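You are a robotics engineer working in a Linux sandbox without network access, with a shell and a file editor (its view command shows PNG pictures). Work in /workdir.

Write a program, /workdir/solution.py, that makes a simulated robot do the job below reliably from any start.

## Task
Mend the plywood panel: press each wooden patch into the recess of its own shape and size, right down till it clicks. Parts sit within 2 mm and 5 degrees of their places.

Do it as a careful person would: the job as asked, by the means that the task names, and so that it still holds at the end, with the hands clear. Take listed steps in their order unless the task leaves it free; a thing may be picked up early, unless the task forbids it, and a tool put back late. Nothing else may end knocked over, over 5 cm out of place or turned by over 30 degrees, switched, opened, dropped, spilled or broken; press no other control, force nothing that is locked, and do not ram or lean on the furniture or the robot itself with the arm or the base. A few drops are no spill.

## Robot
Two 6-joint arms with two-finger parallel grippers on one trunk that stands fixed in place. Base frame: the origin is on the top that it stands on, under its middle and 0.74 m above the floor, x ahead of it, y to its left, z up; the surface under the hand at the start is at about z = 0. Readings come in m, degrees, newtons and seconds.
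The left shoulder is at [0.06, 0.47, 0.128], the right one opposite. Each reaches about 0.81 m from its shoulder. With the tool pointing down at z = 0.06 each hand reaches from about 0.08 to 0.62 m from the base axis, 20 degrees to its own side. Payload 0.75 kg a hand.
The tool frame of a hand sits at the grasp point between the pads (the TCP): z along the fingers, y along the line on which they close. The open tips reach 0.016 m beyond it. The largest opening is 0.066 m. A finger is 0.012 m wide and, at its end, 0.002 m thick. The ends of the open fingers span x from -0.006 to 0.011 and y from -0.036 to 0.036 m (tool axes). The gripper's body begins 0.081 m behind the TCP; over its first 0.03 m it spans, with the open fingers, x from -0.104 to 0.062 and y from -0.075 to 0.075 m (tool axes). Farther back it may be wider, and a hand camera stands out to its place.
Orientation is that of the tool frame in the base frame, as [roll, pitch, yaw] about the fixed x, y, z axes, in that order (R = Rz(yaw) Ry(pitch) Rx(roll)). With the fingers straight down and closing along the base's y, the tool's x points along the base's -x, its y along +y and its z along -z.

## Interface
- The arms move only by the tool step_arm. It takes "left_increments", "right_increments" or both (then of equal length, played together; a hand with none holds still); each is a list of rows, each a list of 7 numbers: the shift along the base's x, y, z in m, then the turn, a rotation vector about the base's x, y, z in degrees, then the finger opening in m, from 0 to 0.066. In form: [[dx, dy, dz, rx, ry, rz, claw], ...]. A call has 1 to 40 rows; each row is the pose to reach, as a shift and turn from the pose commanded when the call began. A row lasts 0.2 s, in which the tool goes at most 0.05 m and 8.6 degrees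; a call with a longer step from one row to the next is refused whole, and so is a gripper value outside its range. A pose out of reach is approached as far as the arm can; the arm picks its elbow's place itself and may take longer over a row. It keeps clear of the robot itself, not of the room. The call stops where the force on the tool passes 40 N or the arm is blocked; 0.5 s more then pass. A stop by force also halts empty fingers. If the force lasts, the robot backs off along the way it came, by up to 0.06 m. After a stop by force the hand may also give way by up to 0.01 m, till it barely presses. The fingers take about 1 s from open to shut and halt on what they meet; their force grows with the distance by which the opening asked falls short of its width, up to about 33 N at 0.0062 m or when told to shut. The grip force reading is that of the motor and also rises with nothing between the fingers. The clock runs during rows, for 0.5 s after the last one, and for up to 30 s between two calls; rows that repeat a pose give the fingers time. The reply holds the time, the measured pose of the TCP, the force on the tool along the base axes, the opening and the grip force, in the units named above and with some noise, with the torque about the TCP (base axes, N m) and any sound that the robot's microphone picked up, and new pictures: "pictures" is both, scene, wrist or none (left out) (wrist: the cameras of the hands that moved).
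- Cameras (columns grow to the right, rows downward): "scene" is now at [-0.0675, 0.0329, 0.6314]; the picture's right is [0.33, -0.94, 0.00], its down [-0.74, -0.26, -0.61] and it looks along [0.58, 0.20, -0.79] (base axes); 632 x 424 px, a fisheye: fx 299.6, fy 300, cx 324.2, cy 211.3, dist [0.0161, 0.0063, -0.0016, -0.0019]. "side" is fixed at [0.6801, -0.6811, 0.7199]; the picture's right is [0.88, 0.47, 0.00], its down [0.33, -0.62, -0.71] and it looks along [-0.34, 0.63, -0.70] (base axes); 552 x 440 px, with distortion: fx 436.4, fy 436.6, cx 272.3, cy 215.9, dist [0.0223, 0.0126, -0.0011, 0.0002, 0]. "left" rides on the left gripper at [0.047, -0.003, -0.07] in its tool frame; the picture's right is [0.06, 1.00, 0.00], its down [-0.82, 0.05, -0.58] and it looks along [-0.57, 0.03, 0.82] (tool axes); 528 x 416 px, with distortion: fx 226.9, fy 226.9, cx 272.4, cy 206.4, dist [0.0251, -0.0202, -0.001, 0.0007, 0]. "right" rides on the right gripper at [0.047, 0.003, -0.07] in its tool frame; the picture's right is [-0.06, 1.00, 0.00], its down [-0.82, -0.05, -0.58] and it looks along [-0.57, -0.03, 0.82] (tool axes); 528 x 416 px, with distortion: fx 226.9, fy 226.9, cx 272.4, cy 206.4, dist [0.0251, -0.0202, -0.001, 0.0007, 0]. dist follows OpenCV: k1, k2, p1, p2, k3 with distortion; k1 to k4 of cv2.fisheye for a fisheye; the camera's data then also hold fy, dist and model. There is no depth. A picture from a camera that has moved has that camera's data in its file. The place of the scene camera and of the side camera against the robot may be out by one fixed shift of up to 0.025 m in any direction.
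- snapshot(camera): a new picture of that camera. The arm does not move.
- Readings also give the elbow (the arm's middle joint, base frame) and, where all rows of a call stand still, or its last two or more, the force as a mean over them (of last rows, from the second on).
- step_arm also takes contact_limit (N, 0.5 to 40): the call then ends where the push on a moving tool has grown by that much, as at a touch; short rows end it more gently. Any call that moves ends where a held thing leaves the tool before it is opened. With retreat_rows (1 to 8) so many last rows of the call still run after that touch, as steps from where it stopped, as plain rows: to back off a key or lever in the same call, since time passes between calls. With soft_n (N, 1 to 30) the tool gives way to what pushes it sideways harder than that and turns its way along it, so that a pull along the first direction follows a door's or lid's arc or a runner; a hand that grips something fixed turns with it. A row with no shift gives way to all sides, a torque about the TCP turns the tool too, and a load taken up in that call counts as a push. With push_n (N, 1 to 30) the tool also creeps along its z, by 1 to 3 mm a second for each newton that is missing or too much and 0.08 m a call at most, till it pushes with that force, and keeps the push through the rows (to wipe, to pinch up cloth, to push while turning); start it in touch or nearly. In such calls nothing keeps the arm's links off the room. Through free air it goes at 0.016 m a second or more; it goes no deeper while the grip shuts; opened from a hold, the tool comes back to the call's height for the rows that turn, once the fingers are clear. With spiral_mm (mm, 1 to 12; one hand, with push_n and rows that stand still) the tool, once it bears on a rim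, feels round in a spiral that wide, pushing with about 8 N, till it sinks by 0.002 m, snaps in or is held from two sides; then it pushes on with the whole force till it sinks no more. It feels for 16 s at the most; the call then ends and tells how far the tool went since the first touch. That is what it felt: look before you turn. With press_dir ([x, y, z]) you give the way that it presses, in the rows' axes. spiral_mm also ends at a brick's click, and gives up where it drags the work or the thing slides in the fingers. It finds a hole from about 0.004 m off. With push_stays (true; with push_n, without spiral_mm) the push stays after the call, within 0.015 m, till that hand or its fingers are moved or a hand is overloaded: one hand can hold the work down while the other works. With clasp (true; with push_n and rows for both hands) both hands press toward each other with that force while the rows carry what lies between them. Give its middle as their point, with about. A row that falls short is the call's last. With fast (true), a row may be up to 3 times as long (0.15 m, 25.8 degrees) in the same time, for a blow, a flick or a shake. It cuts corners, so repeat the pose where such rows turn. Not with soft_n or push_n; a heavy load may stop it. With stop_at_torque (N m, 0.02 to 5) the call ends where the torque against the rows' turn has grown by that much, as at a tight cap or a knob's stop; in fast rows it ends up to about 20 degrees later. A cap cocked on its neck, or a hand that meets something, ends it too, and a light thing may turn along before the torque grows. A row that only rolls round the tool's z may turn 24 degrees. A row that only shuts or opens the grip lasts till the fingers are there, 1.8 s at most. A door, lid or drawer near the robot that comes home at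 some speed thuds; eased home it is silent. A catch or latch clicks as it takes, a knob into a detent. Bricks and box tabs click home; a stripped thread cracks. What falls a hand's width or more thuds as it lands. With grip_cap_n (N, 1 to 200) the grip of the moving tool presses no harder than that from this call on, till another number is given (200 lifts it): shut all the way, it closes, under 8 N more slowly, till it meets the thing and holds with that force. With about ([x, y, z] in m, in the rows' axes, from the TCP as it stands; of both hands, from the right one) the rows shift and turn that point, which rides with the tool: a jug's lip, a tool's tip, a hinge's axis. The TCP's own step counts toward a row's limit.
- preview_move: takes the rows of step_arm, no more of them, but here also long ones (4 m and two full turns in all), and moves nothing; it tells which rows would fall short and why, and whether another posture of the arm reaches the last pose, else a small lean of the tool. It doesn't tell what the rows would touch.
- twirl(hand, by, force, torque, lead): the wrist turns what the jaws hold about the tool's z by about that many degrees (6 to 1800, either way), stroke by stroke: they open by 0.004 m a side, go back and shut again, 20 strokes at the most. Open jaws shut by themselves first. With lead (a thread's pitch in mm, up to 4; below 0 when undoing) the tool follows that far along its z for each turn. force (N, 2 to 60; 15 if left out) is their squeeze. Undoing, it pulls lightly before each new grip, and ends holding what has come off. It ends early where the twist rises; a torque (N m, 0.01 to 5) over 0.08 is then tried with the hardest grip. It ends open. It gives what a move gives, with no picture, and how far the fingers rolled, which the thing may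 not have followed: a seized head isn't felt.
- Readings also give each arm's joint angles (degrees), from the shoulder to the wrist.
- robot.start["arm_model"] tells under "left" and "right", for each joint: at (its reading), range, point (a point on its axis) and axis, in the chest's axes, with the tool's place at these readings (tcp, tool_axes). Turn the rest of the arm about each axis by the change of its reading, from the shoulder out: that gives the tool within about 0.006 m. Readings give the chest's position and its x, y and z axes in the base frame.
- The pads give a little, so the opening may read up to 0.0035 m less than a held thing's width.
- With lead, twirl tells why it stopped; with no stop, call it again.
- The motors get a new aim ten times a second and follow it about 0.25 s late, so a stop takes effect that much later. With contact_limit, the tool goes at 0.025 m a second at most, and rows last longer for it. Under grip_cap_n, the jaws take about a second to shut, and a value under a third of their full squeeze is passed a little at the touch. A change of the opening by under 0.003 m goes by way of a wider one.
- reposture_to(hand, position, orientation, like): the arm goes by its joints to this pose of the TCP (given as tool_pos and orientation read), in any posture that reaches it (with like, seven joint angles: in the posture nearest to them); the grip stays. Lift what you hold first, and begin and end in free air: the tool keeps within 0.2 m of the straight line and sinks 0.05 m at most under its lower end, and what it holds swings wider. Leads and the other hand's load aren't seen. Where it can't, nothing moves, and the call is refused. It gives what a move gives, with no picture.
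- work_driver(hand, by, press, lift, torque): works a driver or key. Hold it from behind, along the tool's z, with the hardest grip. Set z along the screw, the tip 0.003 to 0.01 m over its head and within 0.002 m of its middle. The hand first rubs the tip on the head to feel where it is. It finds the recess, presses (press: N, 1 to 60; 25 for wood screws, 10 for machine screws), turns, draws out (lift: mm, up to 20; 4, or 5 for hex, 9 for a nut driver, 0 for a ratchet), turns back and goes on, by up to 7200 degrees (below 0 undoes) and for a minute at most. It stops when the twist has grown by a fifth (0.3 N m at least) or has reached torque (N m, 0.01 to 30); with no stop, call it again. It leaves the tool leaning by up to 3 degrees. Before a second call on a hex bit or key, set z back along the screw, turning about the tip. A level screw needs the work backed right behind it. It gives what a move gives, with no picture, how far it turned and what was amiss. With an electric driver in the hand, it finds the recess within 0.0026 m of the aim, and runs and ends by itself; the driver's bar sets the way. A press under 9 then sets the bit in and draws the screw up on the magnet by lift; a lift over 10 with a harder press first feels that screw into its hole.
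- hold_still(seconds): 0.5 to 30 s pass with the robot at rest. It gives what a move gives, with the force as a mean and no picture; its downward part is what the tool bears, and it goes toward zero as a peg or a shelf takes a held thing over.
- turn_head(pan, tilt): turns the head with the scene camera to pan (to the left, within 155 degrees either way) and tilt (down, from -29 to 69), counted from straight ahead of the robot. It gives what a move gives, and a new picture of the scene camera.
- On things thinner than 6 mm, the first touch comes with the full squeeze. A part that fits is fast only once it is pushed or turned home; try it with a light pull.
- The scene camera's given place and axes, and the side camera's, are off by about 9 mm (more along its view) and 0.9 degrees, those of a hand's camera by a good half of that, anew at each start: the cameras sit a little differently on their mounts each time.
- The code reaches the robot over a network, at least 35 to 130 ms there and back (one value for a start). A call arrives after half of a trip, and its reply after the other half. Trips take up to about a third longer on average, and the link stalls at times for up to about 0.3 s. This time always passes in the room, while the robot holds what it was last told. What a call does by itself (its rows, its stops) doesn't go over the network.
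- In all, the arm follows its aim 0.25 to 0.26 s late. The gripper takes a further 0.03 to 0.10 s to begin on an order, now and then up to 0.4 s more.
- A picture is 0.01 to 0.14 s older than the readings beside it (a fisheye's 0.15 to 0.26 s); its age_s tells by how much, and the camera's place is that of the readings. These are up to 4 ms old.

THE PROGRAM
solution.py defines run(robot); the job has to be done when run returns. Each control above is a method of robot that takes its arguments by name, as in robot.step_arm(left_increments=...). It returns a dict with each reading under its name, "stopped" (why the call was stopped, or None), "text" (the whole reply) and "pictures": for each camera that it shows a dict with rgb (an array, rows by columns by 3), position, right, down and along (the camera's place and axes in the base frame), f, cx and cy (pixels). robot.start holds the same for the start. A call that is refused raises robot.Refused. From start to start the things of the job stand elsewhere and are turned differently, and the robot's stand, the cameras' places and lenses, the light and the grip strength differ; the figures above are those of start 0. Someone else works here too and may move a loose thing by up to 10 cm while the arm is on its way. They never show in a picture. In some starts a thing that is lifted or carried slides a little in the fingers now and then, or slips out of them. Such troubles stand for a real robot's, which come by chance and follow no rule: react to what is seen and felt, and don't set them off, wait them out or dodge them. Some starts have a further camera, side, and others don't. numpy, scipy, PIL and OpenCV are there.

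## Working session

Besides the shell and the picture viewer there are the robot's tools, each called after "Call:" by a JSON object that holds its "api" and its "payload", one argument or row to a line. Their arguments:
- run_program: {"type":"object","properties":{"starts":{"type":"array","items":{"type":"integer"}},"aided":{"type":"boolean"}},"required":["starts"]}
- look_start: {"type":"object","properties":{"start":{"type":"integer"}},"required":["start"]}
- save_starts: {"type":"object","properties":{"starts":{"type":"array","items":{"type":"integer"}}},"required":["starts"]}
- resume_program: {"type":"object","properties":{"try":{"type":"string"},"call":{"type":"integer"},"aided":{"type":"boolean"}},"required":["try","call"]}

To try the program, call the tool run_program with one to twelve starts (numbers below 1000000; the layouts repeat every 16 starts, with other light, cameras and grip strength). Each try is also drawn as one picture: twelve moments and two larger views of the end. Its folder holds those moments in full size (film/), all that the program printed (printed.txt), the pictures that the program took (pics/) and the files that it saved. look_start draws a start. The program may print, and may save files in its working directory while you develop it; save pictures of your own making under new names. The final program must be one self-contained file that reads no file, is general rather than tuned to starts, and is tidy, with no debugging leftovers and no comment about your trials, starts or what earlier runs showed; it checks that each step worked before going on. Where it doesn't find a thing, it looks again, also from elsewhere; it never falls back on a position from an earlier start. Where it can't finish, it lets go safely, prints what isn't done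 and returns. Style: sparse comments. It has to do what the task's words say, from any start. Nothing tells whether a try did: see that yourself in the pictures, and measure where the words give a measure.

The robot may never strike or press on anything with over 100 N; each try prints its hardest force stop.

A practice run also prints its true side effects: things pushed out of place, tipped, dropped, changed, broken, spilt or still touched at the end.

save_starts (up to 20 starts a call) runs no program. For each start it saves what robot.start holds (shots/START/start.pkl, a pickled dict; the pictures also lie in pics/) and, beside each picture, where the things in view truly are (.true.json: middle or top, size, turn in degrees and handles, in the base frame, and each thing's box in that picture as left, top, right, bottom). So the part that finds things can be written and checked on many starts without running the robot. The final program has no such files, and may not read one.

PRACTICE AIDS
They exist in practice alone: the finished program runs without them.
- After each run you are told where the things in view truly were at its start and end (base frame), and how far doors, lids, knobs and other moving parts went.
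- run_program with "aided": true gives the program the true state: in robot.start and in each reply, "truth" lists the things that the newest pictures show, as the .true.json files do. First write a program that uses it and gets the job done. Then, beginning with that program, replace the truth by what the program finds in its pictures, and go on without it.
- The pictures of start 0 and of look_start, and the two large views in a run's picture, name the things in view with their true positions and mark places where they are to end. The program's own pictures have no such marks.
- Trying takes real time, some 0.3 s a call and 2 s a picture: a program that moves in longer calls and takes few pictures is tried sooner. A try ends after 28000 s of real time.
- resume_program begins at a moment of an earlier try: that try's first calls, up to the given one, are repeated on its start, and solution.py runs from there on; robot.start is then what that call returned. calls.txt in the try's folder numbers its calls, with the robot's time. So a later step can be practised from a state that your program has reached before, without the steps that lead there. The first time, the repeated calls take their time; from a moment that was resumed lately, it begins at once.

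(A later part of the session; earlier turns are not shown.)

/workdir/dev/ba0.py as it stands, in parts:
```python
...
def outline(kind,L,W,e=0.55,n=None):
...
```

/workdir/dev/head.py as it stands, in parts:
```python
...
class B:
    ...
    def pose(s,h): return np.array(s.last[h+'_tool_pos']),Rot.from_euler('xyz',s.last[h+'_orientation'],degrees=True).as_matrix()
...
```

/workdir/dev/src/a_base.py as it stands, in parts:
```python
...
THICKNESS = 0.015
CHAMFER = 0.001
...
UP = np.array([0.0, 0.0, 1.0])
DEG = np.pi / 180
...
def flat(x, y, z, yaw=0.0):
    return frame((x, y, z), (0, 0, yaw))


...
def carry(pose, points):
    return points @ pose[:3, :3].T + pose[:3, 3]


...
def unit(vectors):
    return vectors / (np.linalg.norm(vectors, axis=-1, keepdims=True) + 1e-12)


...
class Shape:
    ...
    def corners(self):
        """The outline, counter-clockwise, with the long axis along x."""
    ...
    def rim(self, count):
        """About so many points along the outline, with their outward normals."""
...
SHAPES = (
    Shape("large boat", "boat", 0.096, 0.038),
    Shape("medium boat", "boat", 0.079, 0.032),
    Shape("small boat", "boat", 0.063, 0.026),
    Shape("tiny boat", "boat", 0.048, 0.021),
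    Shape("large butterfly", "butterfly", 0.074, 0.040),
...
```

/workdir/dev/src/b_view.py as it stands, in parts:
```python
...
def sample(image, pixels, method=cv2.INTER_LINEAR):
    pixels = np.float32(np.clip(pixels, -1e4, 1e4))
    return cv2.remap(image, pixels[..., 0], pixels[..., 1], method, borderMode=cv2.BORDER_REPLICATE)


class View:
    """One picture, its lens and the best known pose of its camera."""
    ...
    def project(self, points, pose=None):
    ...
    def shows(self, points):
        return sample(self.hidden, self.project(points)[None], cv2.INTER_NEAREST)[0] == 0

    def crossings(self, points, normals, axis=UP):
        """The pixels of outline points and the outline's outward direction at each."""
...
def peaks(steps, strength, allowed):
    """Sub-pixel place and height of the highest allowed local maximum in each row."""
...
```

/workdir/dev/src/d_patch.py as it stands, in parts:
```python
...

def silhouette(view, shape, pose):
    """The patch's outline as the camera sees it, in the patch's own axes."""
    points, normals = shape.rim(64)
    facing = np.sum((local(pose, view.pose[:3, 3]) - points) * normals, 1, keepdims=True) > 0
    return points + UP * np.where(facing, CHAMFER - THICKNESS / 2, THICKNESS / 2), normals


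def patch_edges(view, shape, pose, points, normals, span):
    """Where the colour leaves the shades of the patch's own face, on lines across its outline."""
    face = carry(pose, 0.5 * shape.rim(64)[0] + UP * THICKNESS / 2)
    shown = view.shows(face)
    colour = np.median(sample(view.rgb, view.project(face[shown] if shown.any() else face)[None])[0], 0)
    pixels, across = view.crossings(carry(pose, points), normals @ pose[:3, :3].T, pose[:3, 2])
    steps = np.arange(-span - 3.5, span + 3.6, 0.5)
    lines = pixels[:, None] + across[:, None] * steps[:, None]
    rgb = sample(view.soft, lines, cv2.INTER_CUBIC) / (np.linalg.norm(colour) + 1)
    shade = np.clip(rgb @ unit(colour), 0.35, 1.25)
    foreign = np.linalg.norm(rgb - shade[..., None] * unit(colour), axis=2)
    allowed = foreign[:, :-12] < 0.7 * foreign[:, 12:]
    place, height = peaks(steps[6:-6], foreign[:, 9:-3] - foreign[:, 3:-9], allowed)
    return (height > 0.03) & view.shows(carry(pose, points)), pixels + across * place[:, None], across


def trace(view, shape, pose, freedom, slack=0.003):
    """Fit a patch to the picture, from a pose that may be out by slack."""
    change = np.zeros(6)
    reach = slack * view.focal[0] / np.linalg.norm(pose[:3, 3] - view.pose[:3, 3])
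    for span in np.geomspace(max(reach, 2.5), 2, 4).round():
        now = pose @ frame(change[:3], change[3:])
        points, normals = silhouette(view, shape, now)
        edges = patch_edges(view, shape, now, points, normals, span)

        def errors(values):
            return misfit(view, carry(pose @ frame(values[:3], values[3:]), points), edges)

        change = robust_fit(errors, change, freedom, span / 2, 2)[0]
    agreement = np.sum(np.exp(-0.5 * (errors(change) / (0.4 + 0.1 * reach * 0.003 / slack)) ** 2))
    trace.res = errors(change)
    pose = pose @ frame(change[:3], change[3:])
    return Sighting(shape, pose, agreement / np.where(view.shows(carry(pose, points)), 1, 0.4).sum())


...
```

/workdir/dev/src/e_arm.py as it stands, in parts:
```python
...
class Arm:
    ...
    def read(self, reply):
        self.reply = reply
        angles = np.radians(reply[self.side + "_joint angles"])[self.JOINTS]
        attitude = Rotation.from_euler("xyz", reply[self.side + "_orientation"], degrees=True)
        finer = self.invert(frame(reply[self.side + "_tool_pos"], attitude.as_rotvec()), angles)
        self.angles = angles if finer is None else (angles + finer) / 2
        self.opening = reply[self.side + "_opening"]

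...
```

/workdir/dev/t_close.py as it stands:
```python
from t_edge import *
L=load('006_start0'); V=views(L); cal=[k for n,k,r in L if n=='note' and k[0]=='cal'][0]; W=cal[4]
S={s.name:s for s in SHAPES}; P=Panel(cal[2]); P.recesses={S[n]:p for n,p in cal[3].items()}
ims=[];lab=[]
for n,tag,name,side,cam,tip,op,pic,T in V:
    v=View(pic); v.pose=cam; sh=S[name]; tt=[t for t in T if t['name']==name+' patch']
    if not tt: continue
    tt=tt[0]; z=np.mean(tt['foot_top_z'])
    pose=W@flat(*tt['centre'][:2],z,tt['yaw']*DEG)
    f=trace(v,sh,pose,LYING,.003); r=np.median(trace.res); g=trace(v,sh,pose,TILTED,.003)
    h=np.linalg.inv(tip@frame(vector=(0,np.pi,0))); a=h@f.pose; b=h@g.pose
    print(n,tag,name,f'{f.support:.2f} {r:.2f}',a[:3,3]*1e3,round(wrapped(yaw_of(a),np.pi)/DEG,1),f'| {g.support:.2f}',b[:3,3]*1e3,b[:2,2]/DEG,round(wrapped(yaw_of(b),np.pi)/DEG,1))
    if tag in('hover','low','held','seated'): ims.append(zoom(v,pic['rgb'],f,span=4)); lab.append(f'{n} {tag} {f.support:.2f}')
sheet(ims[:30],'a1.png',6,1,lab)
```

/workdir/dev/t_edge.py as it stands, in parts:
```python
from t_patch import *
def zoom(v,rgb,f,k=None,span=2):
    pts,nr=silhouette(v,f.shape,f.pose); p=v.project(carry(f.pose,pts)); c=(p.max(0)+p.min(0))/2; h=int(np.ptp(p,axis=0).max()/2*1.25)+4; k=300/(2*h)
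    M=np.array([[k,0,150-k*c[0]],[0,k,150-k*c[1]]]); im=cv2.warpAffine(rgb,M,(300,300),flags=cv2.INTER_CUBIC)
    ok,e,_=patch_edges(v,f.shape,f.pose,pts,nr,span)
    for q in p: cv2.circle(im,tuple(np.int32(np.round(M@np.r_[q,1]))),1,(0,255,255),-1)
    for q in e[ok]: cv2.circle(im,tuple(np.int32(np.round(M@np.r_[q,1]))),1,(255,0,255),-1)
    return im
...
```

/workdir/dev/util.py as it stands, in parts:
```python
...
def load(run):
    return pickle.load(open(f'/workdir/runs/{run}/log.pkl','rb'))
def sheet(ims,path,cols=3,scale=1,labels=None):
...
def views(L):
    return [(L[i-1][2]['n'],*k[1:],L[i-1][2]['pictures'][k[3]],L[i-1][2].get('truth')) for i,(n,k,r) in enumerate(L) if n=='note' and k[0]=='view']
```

View /workdir/pics/a1.png

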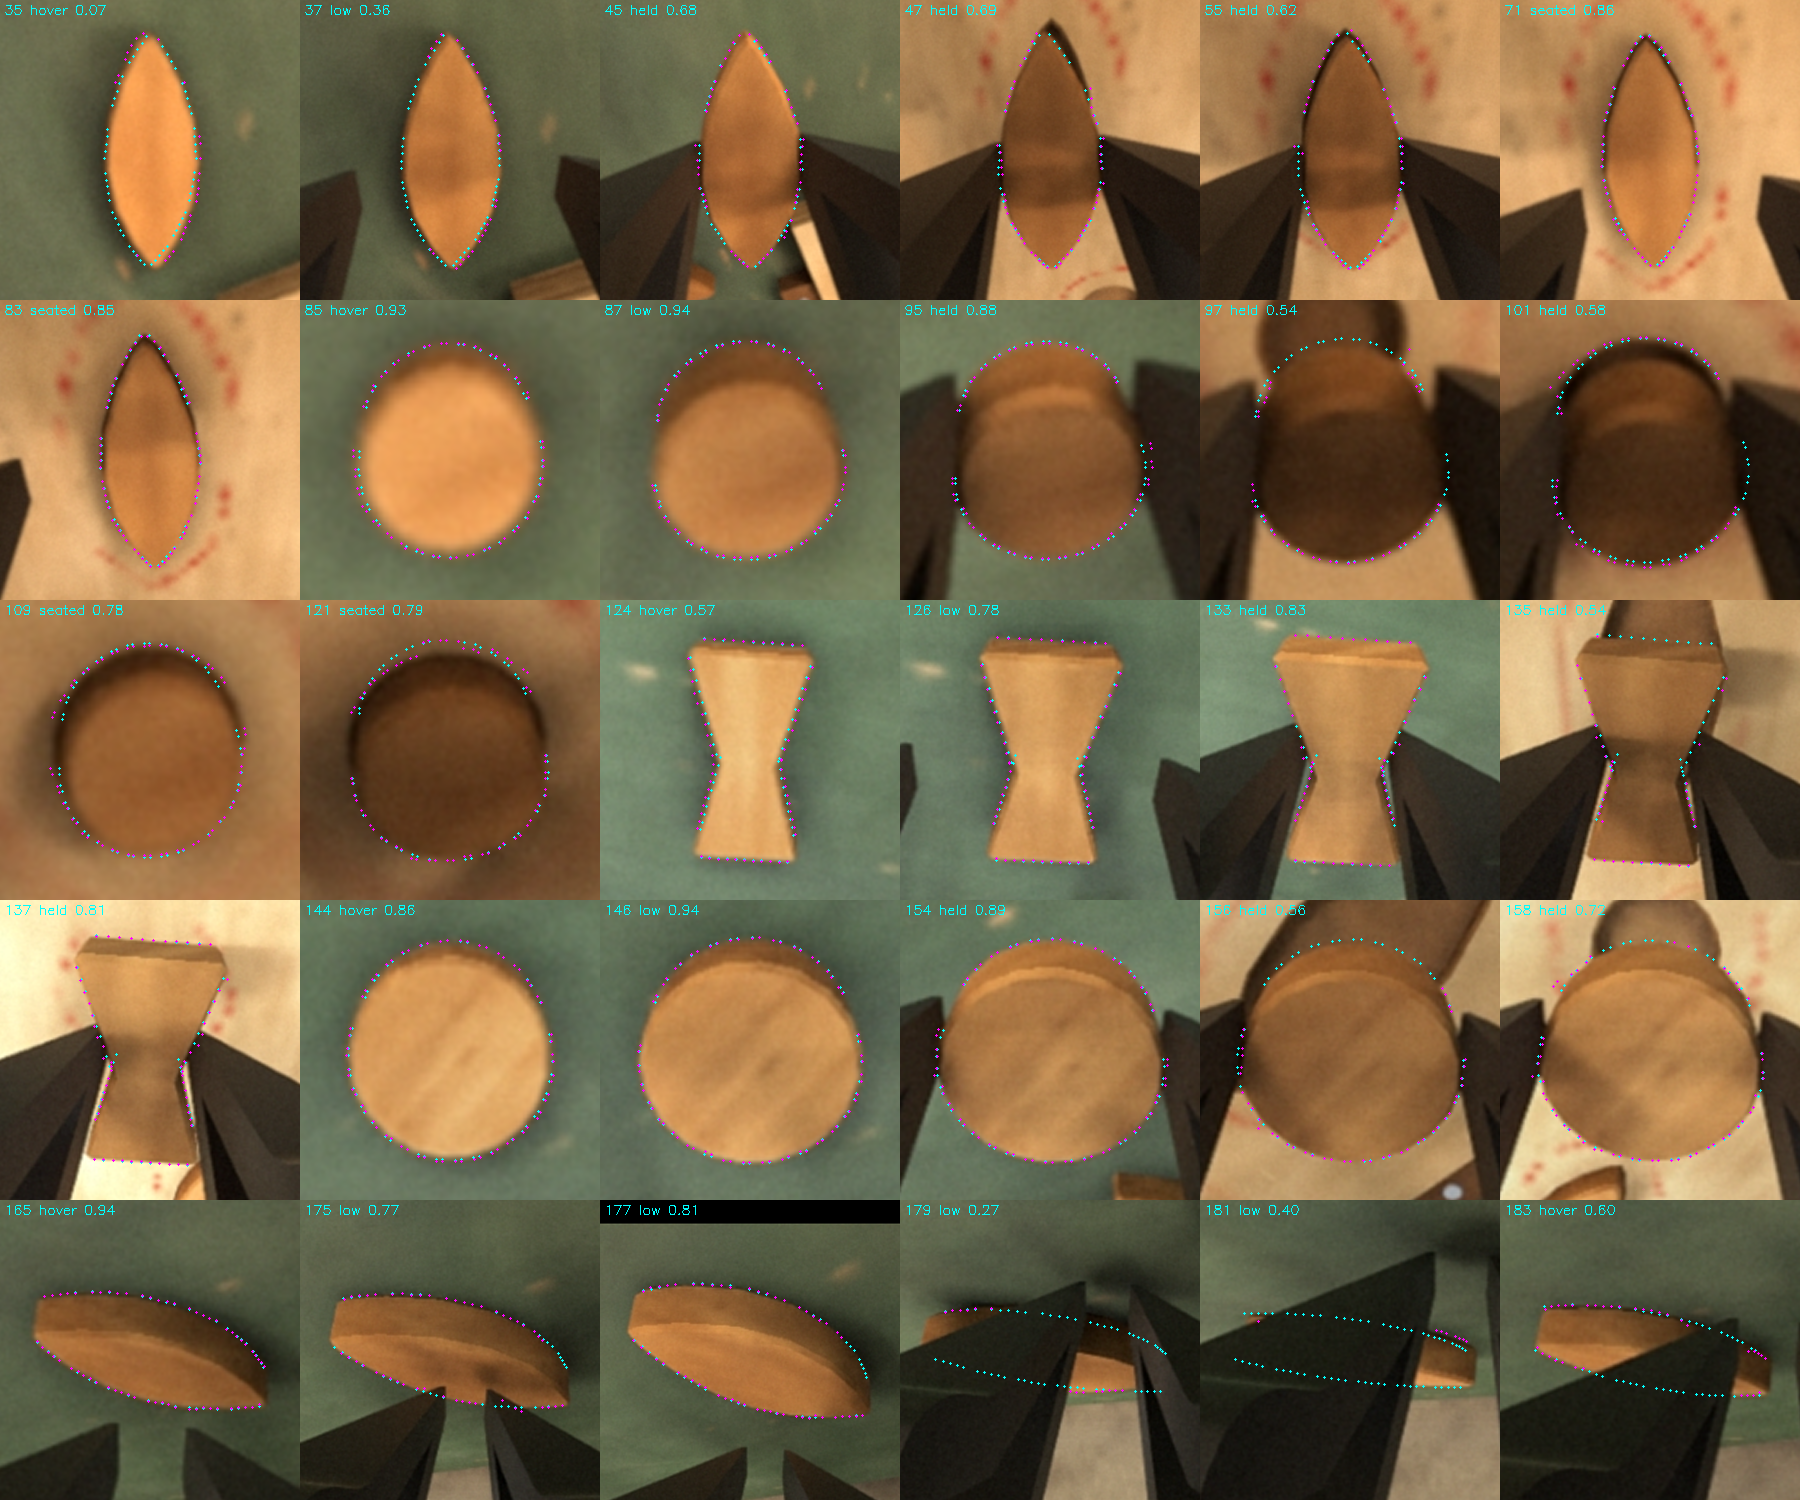

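```bash
cd /workdir/dev; python3 - <<'E'
p='/workdir/dev/src/d_patch.py'; s=open(p).read()
a=s.index("def silhouette"); b=s.index("def trace")
s=s[:a]+'''def silhouette(view, shape, pose):
    """The outline the camera sees, in the patch's axes: the lower edge where a side shows."""
    points, normals = shape.rim(64)
    upper, lower = points + UP * (THICKNESS - CHAMFER) / 2, points - UP * (THICKNESS / 2 - CHAMFER)
    pixels, across = view.crossings(carry(pose, upper), normals @ pose[:3, :3].T, pose[:3, 2])
    side = np.sum((view.project(carry(pose, lower)) - pixels) * across, 1, keepdims=True)
    return np.where(side > 3, lower, upper), normals


def patch_edges(view, shape, pose, points, normals, span):
    """Where the colour leaves the shades of the patch's own face, on lines across its outline."""
    face = carry(pose, 0.5 * shape.rim(64)[0] + UP * THICKNESS / 2)
    shown = view.shows(face)
    colour = np.median(sample(view.rgb, view.project(face[shown] if shown.any() else face)[None])[0], 0)
    pixels, across = view.crossings(carry(pose, points), normals @ pose[:3, :3].T, pose[:3, 2])
    steps = np.arange(-span - 4.5, span + 4.6, 0.5)
    lines = pixels[:, None] + across[:, None] * steps[:, None]
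    rgb = sample(view.soft, lines, cv2.INTER_CUBIC) / (np.linalg.norm(colour) + 1)
    shade = np.clip(rgb @ unit(colour), 0.35, 1.25)
    foreign = np.linalg.norm(rgb - shade[..., None] * unit(colour), axis=2)
    contrast = np.linalg.norm(rgb[:, 10:-6] - rgb[:, 6:-10], axis=2)
    strength = np.where(points[:, 2:] > 0, contrast, foreign[:, 11:-5] - foreign[:, 5:-11])
    place, height = peaks(steps[8:-8], strength, foreign[:, :-16] < 0.8 * foreign[:, 16:])
    return (height > 0.03) & view.shows(carry(pose, points)), pixels + across * place[:, None], across


'''+s[b:]
open(p,'w').write(s)
E
python3 t_patch.py $(seq 0 15) | cut -c1-150; python3 t_close.py
```

```text
0 s 0.8s |      -       |      -       |  1.5  80  65 |  1.7  80  76 |  0.9  88  71 |  0.4  91  72 |  1.2  88  75 |      -       |  0.7  78  67
0 l 0.5s |      -       |  0.8  87  71 |      -       |      -       |  0.6  83  68 |      -       |  0.1  91  87 |      -       |      -      
0 r 0.3s |      -       |      -       |      -       |      -       |      -       |      -       |      -       |      -       |  1.3  64  54
1 s 1.0s |  0.2  94  72 |  0.3  90  74 |  0.5  95  73 |  0.6  82  77 |  0.7  90  73 |  0.9  91  68 |  0.8  78  73 |  1.9  72  73 |  0.7  77  70
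1 l 0.5s |      -       |  1.3  90  77 |      -       |      -       |  0.5  91  83 |  1.1  94  80 |      -       |      -       |      -      
1 r 0.2s |      -       |      -       |  0.2  77  85 |      -       |      -       |      -       |      -       |      -       |      -      
2 s 1.0s |  0.6  88  75 |  0.8  92  73 |  1.4  90  73 |  1.3  81  76 |  0.2  91  72 |  0.9  77  72 |  0.7  71  78 |  0.9  67  70 |  0.3  68  66
2 l 0.4s |      -       |  0.8  86  74 |      -       |      -       |  0.8  86  75 |      -       |  0.4  89  79 |      -       |!639.7  43  56
2 r 0.3s |      -       |      -       |  0.6  90  82 |      -       |      -       |      -       |      -       |      -       |  0.2  79  79
3 s 1.0s |  1.3  87  73 |  0.3  73  62 |  0.8  91  76 |  0.8  73  76 |  0.9  91  71 |  0.8  85  75 |  0.4  70  78 |  1.3  74  70 |  0.7  78  66
3 l 0.5s |      -       |  0.4  92  82 |      -       |      -       |  0.3  85  76 |      -       |  0.2  89  87 |      -       |!682.6  44  57
3 r 0.2s |      -       |      -       |  1.2  80  87 |      -       |      -       |      -       |      -       |      -       |      -      
4 s 1.1s |  1.1  90  70 |  1.1  86  68 |  0.8  94  72 |  0.6  88  78 |  0.9  91  71 |  0.8  92  75 |  1.3  88  72 |  1.5  71  75 |  0.9  75  71
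4 l 0.6s |      -       |  0.8  96  80 |      -       |!226.2  52  62 |  1.4  88  75 |      -       |      -       |      -       |      -      
4 r 0.2s |      -       |      -       |  0.2  51  85 |      -       |      -       |      -       |      -       |      -       |      -      
5 s 1.1s |  2.7  68  55 |  0.8  90  75 |  0.6  90  76 |  1.3  79  79 |  0.3  87  75 |  0.8  90  73 |  0.7  81  78 |  1.1  65  73 |  0.3  65  64
5 l 0.3s |      -       |      -       |      -       |      -       |  0.4  90  79 |      -       |  0.4  92  87 |      -       |      -      
5 r 0.2s |      -       |      -       |  0.1  70  88 |      -       |      -       |      -       |      -       |      -       |      -      
6 s 0.9s |  0.8  89  72 |      -       |  1.4  87  69 |  0.3  78  81 |  0.8  90  75 |  0.8  87  73 |  1.9  69  61 |  0.6  73  68 |  0.5  76  65
6 l 0.5s |      -       |  0.7  94  84 |      -       |!171.5  51  58 |  0.5  95  82 |      -       |      -       |      -       |!690.4  47  57
6 r 0.5s |      -       |      -       |      -       |!159.0  46  62 |      -       |      -       |      -       |      -       |      -      
7 s 1.0s |  0.4  93  74 |      -       |  1.2  84  75 |  0.6  79  77 |  1.0  88  76 |      -       |  1.2  87  79 |  1.1  66  70 |!265.2  60  55
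7 l 0.6s |      -       |  0.9  92  81 |      -       |!151.4  47  63 |  0.9  91  80 |      -       |  0.9  75  58 |      -       |      -      
7 r 0.2s |      -       |      -       |  2.3  62  85 |      -       |      -       |      -       |      -       |      -       |!193.3  49  57
8 s 1.1s |  1.0  88  78 |  0.8  90  70 |  1.1  93  74 |  1.2  82  79 |  0.8  85  72 |  1.5  79  73 |  0.5  84  77 |  0.3  77  69 |  0.2  66  71
8 l 0.3s |      -       |      -       |      -       |      -       |      -       |      -       |  0.8  95  85 |      -       |      -      
8 r 0.3s |  2.0  64  81 |      -       |      -       |      -       |      -       |      -       |      -       |      -       |      -      
9 s 1.0s |  2.0  76  68 |  0.7  85  68 |  0.5  93  73 |  0.9  72  78 |  0.2  92  75 |  1.0  93  76 |  1.4  94  78 |  1.0  69  71 |  0.7  71  70
9 l 0.5s |      -       |  0.2  89  75 |      -       |      -       |  0.4  94  82 |  0.3  90  84 |  0.2  92  87 |      -       |!708.1  44  56
9 r 0.2s |      -       |      -       |  0.5  86  81 |      -       |      -       |      -       |      -       |      -       |      -      
10 s 1.1s |  1.8  87  68 |  3.5  71  63 |  0.9  88  70 |  0.6  86  81 |  1.3  92  66 |  1.0  92  71 |  1.0  84  73 |  0.3  78  74 |  1.7  67  51
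10 l 0.5s |      -       |  0.4  96  74 |      -       |      -       |  0.6  94  78 |  1.1  89  80 |  0.6  96  83 |      -       |!863.4  49  56
10 r 0.2s |      -       |      -       |      -       |!641.4  54  59 |      -       |      -       |      -       |      -       |      -      
11 s 0.9s |  2.6  84  68 |  1.3  92  69 |  0.5  94  73 |  0.7  88  75 |  1.3  92  67 |  1.0  62  68 |  1.4  85  73 |  1.8  76  73 |  0.2  75  76
11 l 0.7s |      -       |  1.3  93  76 |!274.1  45  71 |  1.1  88  83 |  0.1  91  74 |  1.2  73  77 |      -       |      -       |      -      
11 r 0.1s |      -       |      -       |      -       |      -       |      -       |      -       |      -       |      -       |      -      
12 s 0.9s |  0.4  91  77 |  0.6  87  73 |  0.6  91  76 |  0.9  80  81 |  0.7  91  66 |  0.5  90  68 |  0.3  79  77 |  1.4  70  72 |  0.8  69  71
12 l 0.8s |      -       |  0.2  95  81 |      -       |!210.9  51  47 |  0.9  93  80 |  0.9  95  81 |  0.5  85  85 |      -       |      -      
12 r 0.2s |      -       |      -       |  0.3  92  84 |      -       |      -       |      -       |      -       |      -       |      -      
13 s 1.0s |  1.2  82  70 |  2.2  82  64 |  0.7  95  70 |  1.1  82  77 |  0.9  94  73 |  0.5  88  72 |  1.2  84  76 |  0.8  76  77 |  0.1  80  64
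13 l 0.5s |      -       |      -       |      -       |      -       |  0.9  66  59 |  0.6  89  81 |  0.5  87  77 |      -       |      -      
13 r 0.5s |      -       |      -       |  0.6  91  79 |      -       |      -       |      -       |      -       |  0.4  82  86 |  0.5  60  51
14 s 1.2s |  1.3  91  74 |  2.1  94  72 |  0.6  93  74 |  2.0  78  67 |  0.5  93  65 |  0.7  79  65 |  0.3  90  72 |  0.5  93  78 |  0.7  74  69
14 l 0.8s |      -       |  1.5  93  74 |      -       |!207.6  51  63 |  1.3  90  61 |      -       |  0.3  88  71 |      -       |      -      
14 r 0.2s |      -       |      -       |  0.6  51  85 |      -       |      -       |      -       |      -       |      -       |      -      
15 s 1.2s |  1.7  89  74 |  3.3  72  50 |  1.0  78  70 |  0.9  80  78 |  0.3  90  74 |  0.8  74  72 |  1.2  82  76 |  1.7  81  66 |  0.4  79  59
15 l 0.5s |      -       |  0.6  92  81 |      -       |      -       |  0.5  94  81 |      -       |  0.7  88  80 |      -       |!644.1  42  58
15 r 0.4s |      -       |      -       |  0.8  91  82 |      -       |      -       |      -       |  0.9  76  46 |  0.7  76  74 |  0.5  88  77
35 hover small boat 0.45 -0.13 [  0.2    0.02 -77.25] -0.2 | 0.47 [  0.38  -0.3  -77.61] [-3.74  3.4 ] 0.1
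37 low small boat 0.50 0.02 [ -0.71  -0.76 -18.26] 0.2 | 0.44 [ -0.09  -0.14 -19.93] [-2.95 -4.66] -0.8
41 down small boat 0.32 -0.19 [-0.25  0.56  1.56] 0.4 | 0.13 [0.38 1.   1.36] [-1.03 -0.02] 0.3
43 grip small boat 0.57 0.16 [-0.12 -0.08  0.12] 0.4 | 0.80 [ 0.96 -0.51 -2.23] [-6.9   7.68] 0.1
45 held small boat 0.65 0.03 [-0.11 -0.19  0.36] 0.1 | 0.82 [ 1.34 -0.2  -2.78] [-7.23  6.5 ] -0.1
47 held small boat 0.68 0.07 [-0.61 -0.3   0.54] 0.3 | 0.68 [-0.87 -0.26 -1.02] [-8.19  3.81] -0.6
55 held small boat 0.58 -0.09 [-0.84 -0.38  0.91] 0.3 | 0.77 [-1.89 -0.96  0.47] [-9.16  4.98] 1.0
57 in small boat 0.67 -0.23 [-1.75 -0.49  2.05] 0.3 | 0.73 [-0.1  -0.76 -1.26] [-8.   11.27] -0.5
59 in small boat 0.58 0.16 [-1.4   0.31  0.91] -0.3 | 0.75 [-0.1  -0.48 -1.24] [-7.54 11.18] -1.1
66 in small boat 0.57 -0.14 [-1.82  0.1   2.59] -0.9 | 0.77 [-0.84 -0.41  0.21] [-6.69  9.76] -0.9
69 in small boat 0.60 0.18 [-0.8   2.82  1.68] 0.7 | 0.81 [0.74 2.26 1.07] [-2.6  10.72] -1.0
71 seated small boat 0.81 0.13 [ -1.24  -2.98 -32.85] -0.7 | 0.90 [ -0.4   -2.89 -34.2 ] [-11.03  -1.11] -1.4
75 closed small boat 0.52 -0.19 [ -2.55  -0.13 -14.13] 0.5 | 0.49 [ -3.11  -0.71 -11.68] [3.63 2.66] 0.5
83 seated small boat 0.73 0.00 [  6.04  -6.04 -26.39] -1.0 | 0.88 [  7.16  -6.45 -28.15] [-12.44   4.6 ] -1.3
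85 hover small round 0.94 -0.04 [  3.38  -4.17 -62.26] -65.5 | 0.98 [  4.5   -4.12 -66.  ] [0.38 0.29] -76.6
87 low small round 0.89 0.20 [  7.87   1.06 -18.52] -76.1 | 0.96 [  8.89   1.21 -20.44] [ 5.26 -1.86] -75.4
91 down small round 0.59 0.22 [1.36 0.48 0.25] -74.6 | 0.64 [ 4.19  0.71 -3.65] [2.73 2.67] -76.3
93 grip small round 0.70 0.23 [ 1.44 -0.43 -0.13] -74.0 | 0.69 [ 3.76  0.12 -3.5 ] [6.44 1.37] -75.6
95 held small round 0.89 -0.09 [ 1.74 -0.14 -0.44] -69.9 | 0.92 [ 2.79  0.02 -2.21] [ 5.09 -1.62] -75.9
97 held small round 0.52 0.12 [ 0.81 -0.02  0.35] -73.6 | 0.54 [ 3.21  0.28 -3.05] [6.84 3.8 ] -76.9
101 held small round 0.39 -1.46 [-1.45  0.1   2.41] -59.9 | 0.74 [-3.19 -0.45  6.11] [1.08 5.62] -74.7
103 in small round 0.76 0.15 [ 1.39 -0.21 -0.01] -77.5 | 0.77 [ 2.52  0.05 -1.59] [11.6   4.46] -74.6
105 in small round 0.78 0.03 [ 1.24 -0.25  0.29] -72.1 | 0.79 [ 2.51 -0.   -1.6 ] [9.79 3.93] -75.2
107 in small round 0.64 -0.39 [-0.43  0.33  0.08] -78.0 | 0.62 [-1.12  0.23  2.03] [ 0.06 -2.33] -74.0
109 seated small round 0.70 0.14 [ -3.99   1.02 -43.26] -73.6 | 0.77 [ -4.85  -0.21 -39.31] [-8.8  11.21] -75.1
113 closed small round 0.33 -0.15 [ -0.3    0.64 -13.62] -76.0 | 0.46 [ -4.47   0.5  -10.85] [ 0.15 -1.65] -75.0
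121 seated small round 0.65 0.05 [ 6.5  -2.01 -1.17] -78.8 | 0.72 [ 7.65 -1.77 -3.01] [0.3  0.95] -74.8
124 hover small butterfly 0.93 -0.04 [ -0.43  -4.66 -78.3 ] -0.2 | 0.92 [  0.14  -4.65 -79.29] [-0.62 -0.38] -0.2
126 low small butterfly 0.94 0.06 [  3.74   1.75 -20.5 ] -0.1 | 0.95 [  3.74   1.72 -20.46] [-0.24  0.68] -0.1
129 down small butterfly 0.83 0.22 [1.38 0.35 0.35] -0.1 | 0.84 [1.44 0.39 0.17] [-0.37 -0.52] 0.0
131 grip small butterfly 0.79 0.00 [ 1.23 -0.45  1.05] -0.9 | 0.80 [ 1.24 -0.47  1.01] [-0.13  0.37] -0.9
133 held small butterfly 0.74 -0.00 [ 1.34 -0.32  0.88] -0.5 | 0.74 [ 1.39 -0.3   0.71] [-0.68 -0.23] -0.3
135 held small butterfly 0.57 0.11 [ 0.5  -0.41  1.43] -0.4 | 0.56 [ 1.26 -0.47  0.48] [-1.04 -1.39] -0.5
137 held small butterfly 0.77 0.09 [ 1.16 -0.6   0.98] -1.7 | 0.77 [ 1.05 -0.67  1.37] [1.2  0.73] -1.8
141 down small butterfly 0.83 0.31 [ 0.59  1.05 -2.3 ] 1.4 | 0.84 [ 0.63  1.23 -2.5 ] [-0.7 -1. ] 1.7
144 hover large round 0.93 0.11 [  1.5    1.16 -79.75] -36.0 | 0.95 [  1.82   1.23 -80.78] [ 0.22 -1.48] -38.4
146 low large round 0.97 0.05 [  2.45   3.63 -21.92] -36.2 | 0.97 [  2.51   3.66 -22.22] [-0.99 -1.84] -37.8
150 down large round 0.87 -0.01 [ 3.08 -0.18 -0.79] -38.6 | 0.89 [ 3.28 -0.22 -1.28] [-1.73 -2.1 ] -36.6
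152 grip large round 0.86 0.01 [ 2.98 -0.36 -0.83] -40.1 | 0.87 [ 3.28 -0.27 -1.48] [-1.35  0.21] -37.4
154 held large round 0.87 -0.02 [ 2.99 -0.33 -0.82] -39.2 | 0.89 [ 3.24 -0.34 -1.5 ] [-2.18 -2.75] -38.3
156 held large round 0.51 -0.06 [2.07 0.06 0.21] -36.3 | 0.62 [ 4.52 -0.12 -2.37] [ 1.14 -1.77] -38.8
158 held large round 0.61 -0.00 [ 2.48 -0.1  -0.4 ] -38.4 | 0.67 [ 2.77 -0.3  -0.86] [-0.38 -3.31] -38.6
162 down large round 0.85 -0.02 [ 3.26 -0.35 -0.41] -38.9 | 0.88 [ 3.49 -0.34 -0.98] [-2.28 -0.66] -36.1
165 hover medium boat 0.96 0.01 [  7.15  -0.16 -83.82] 72.0 | 0.96 [  7.23  -0.41 -84.24] [32.96 -0.8 ] 72.6
175 low medium boat 0.76 -0.00 [-12.08  -0.27 -12.85] 72.2 | 0.79 [-12.11  -0.46 -13.  ] [33.64 -0.81] 72.8
177 low medium boat 0.87 0.16 [-30.65  -0.48 -15.4 ] 72.6 | 0.87 [-30.7   -0.38 -15.07] [36.21 -0.55] 72.7
179 low medium boat 0.23 -0.45 [ 24.52 -14.07 -11.56] 69.5 | 0.43 [ 21.04 -18.3   -7.41] [27.03  4.42] 77.3
181 low medium boat 0.30 0.10 [ 47.2  -33.12 -33.86] 69.7 | 0.36 [ 47.49 -31.07 -34.39] [37.99 -3.33] 72.1
183 hover medium boat 0.63 -0.07 [ 35.2  -37.53 -60.49] 70.8 | 0.66 [ 36.17 -38.94 -62.3 ] [31.41 -1.69] 73.6
```

```bash
cd /workdir/dev; sed -i 's/def zoom(v,rgb,f,k=None,span=2):/def zoom(v,rgb,f,k=None,span=2,N=300):/; s/k=300\/(2\*h)/k=N\/(2*h)/; s/150-k/N\/2-k/g; s/(300,300)/(N,N)/' t_edge.py; cat > t_z.py <<'E'
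from t_edge import *
L=load('006_start0'); V=views(L); cal=[k for n,k,r in L if n=='note' and k[0]=='cal'][0]; W=cal[4]
S={s.name:s for s in SHAPES}
ims=[];lab=[]
for n,tag,name,side,cam,tip,op,pic,T in V:
    if n not in (35,41): continue
    v=View(pic); v.pose=cam; sh=S[name]; tt=[t for t in T if t['name']==name+' patch'][0]
    f=trace(v,sh,W@flat(*tt['centre'][:2],.0075,tt['yaw']*DEG),LYING,.003); print(trace.res)
    ims.append(zoom(v,pic['rgb'],f,span=5,N=800)); lab.append(f'{n} {tag} {f.support:.2f}')
    print(sh.corners()*1e3)
sheet(ims,'a1.png',2,1,lab)
E
python3 t_z.py
```

```text
[-1.   -1.28 -0.48 -0.22  0.39  0.43  0.56  0.73  0.48  0.23 -0.14 -0.12 -0.2  -0.37 -0.66  0.23  0.54  0.53 -0.5  -0.65]
[[ 31.5   -0.  ]
 [ 22.26   7.05]
 [ 11.52  11.49]
 [  0.    13.  ]
 [-11.52  11.49]
 [-22.26   7.05]
 [-31.5    0.  ]
 [-22.26  -7.05]
 [-11.52 -11.49]
 [ -0.   -13.  ]
 [ 11.52 -11.49]
 [ 22.26  -7.05]]
[-1.11 -0.08 -0.04  0.25  0.46 -0.38 -0.68 -0.71 -0.02 -0.29]
[[ 31.5   -0.  ]
 [ 22.26   7.05]
 [ 11.52  11.49]
 [  0.    13.  ]
 [-11.52  11.49]
 [-22.26   7.05]
 [-31.5    0.  ]
 [-22.26  -7.05]
 [-11.52 -11.49]
 [ -0.   -13.  ]
 [ 11.52 -11.49]
 [ 22.26  -7.05]]
```

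View /workdir/pics/a1.png

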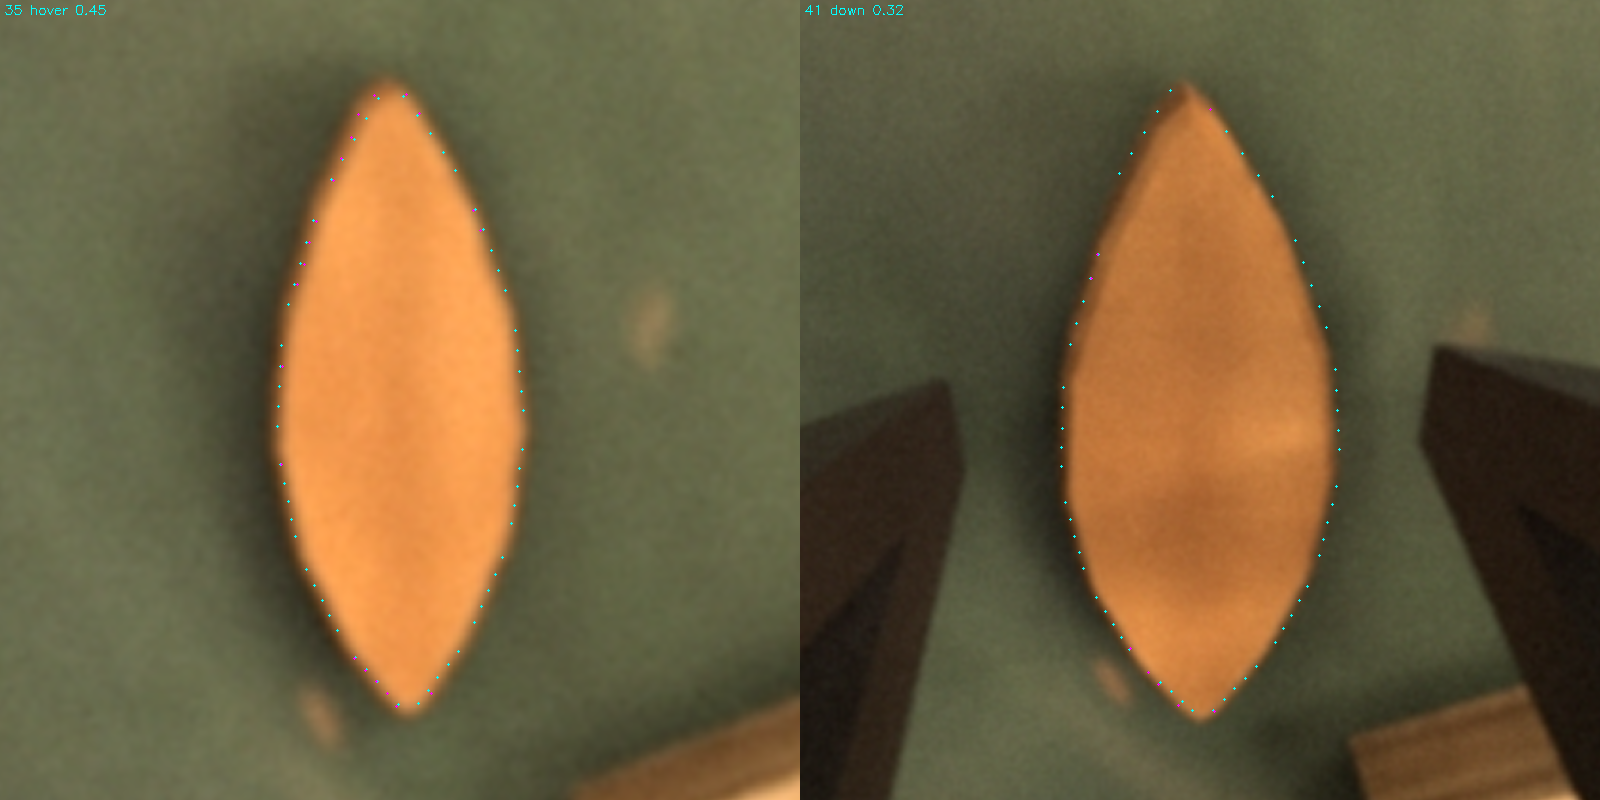

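```bash
cd /workdir/dev; cat > t_fing.py <<'E'
from t_edge import *
L=load('006_start0'); V=views(L)
FINGER=np.array([[.007,0,0],[-.007,0,0],[.007,.003,0],[.016,.0,-.06],[.016,.024,-.06],[-.022,0,-.085],[0,.05,-.085]])
def hull(v,tip,op):
    return [cv2.convexHull(np.int32(v.project(carry(tip,(FINGER+[0,op/2,0])*[1,s,1])))) for s in(1,-1)]
ims=[];lab=[]
for n,tag,name,side,cam,tip,op,pic,T in V:
    if n not in (35,47,75,83,109,137,158,181,124): continue
    v=View(pic); v.pose=cam; im=np.ascontiguousarray(pic['rgb']).copy()
    if n==35: im[v.hidden>0]//=2
    cv2.polylines(im,hull(v,tip,op),True,(0,255,255)); ims.append(im); lab.append(f'{n} {op}')
sheet(ims,'a1.png',3,1,lab)
E
python3 t_fing.py
```

```text
(no output)
```

View /workdir/pics/a1.png

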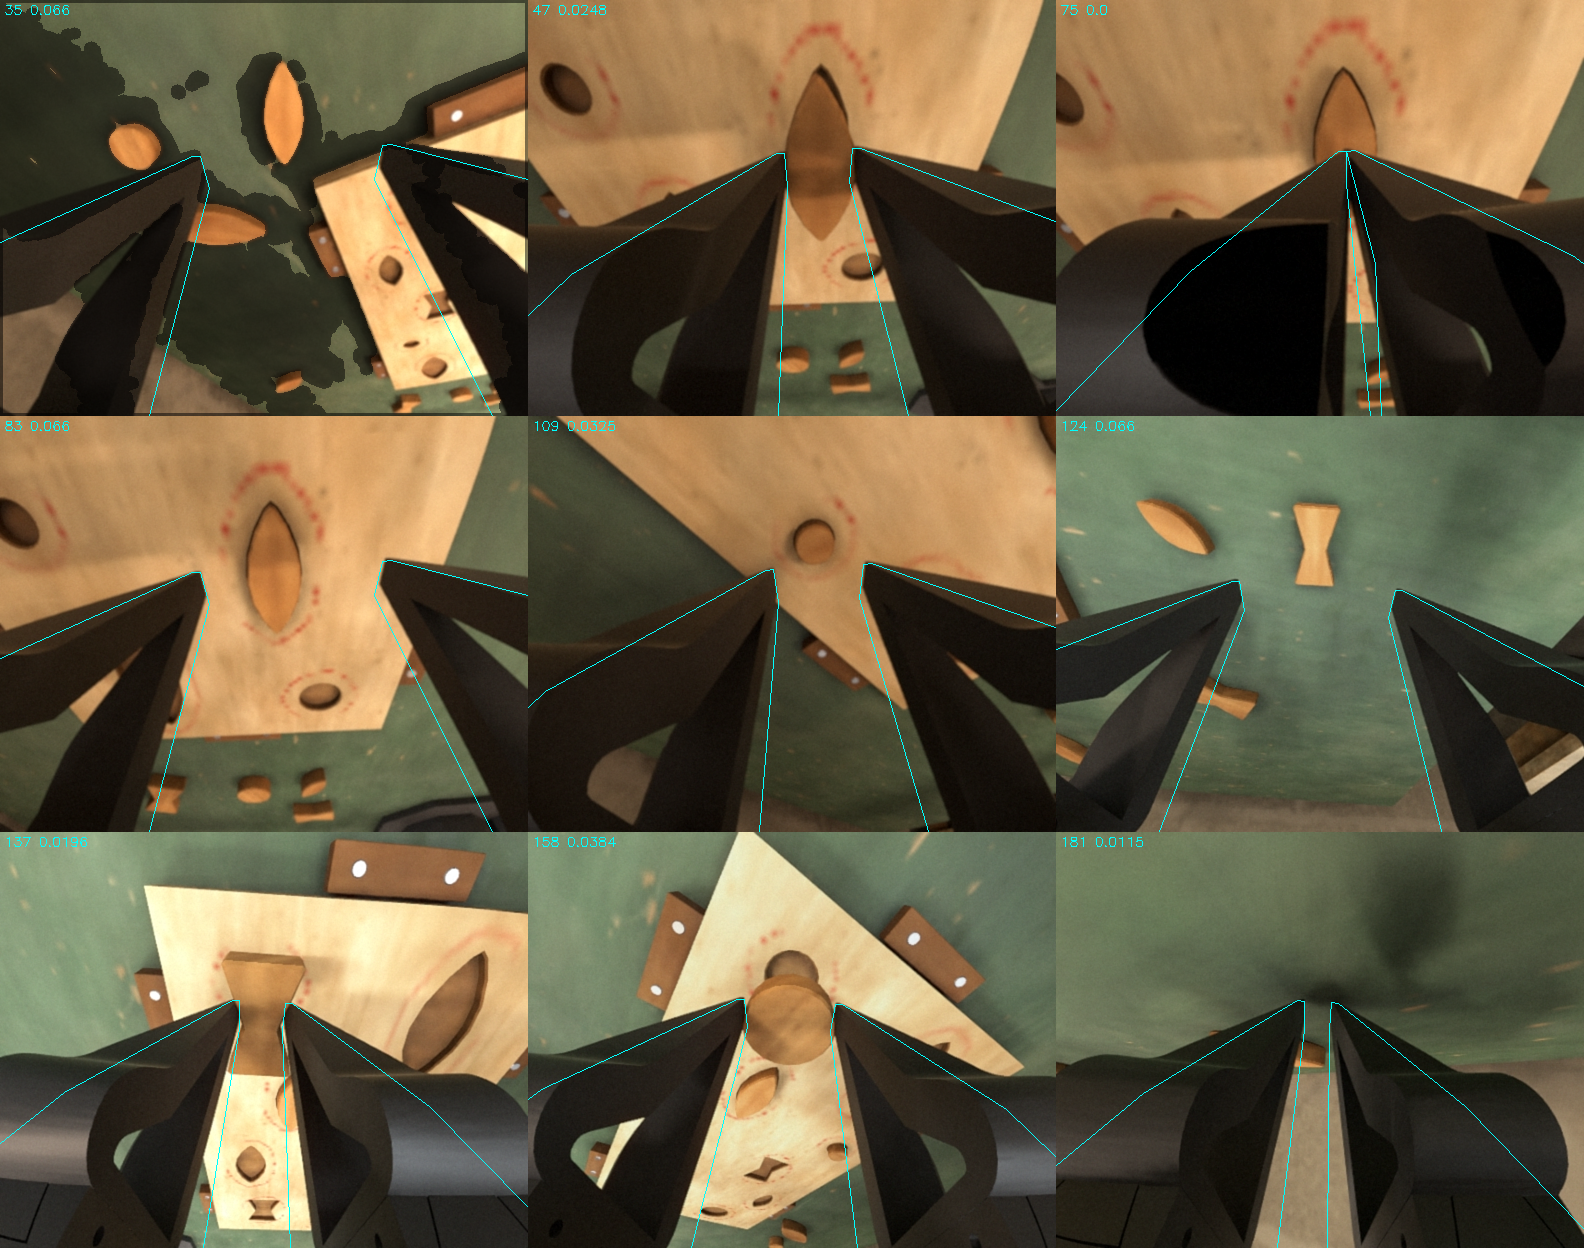

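```bash
cd /workdir/dev; sed -i 's/^FINGER=.*/FINGER=np.array([[.007,0,0],[-.006,0,0],[.007,.003,0],[.02,.003,-.06],[.02,.06,-.06],[-.01,0,-.07],[-.01,.1,-.07]])/' t_fing.py; python3 t_fing.py
```

```text
(no output)
```

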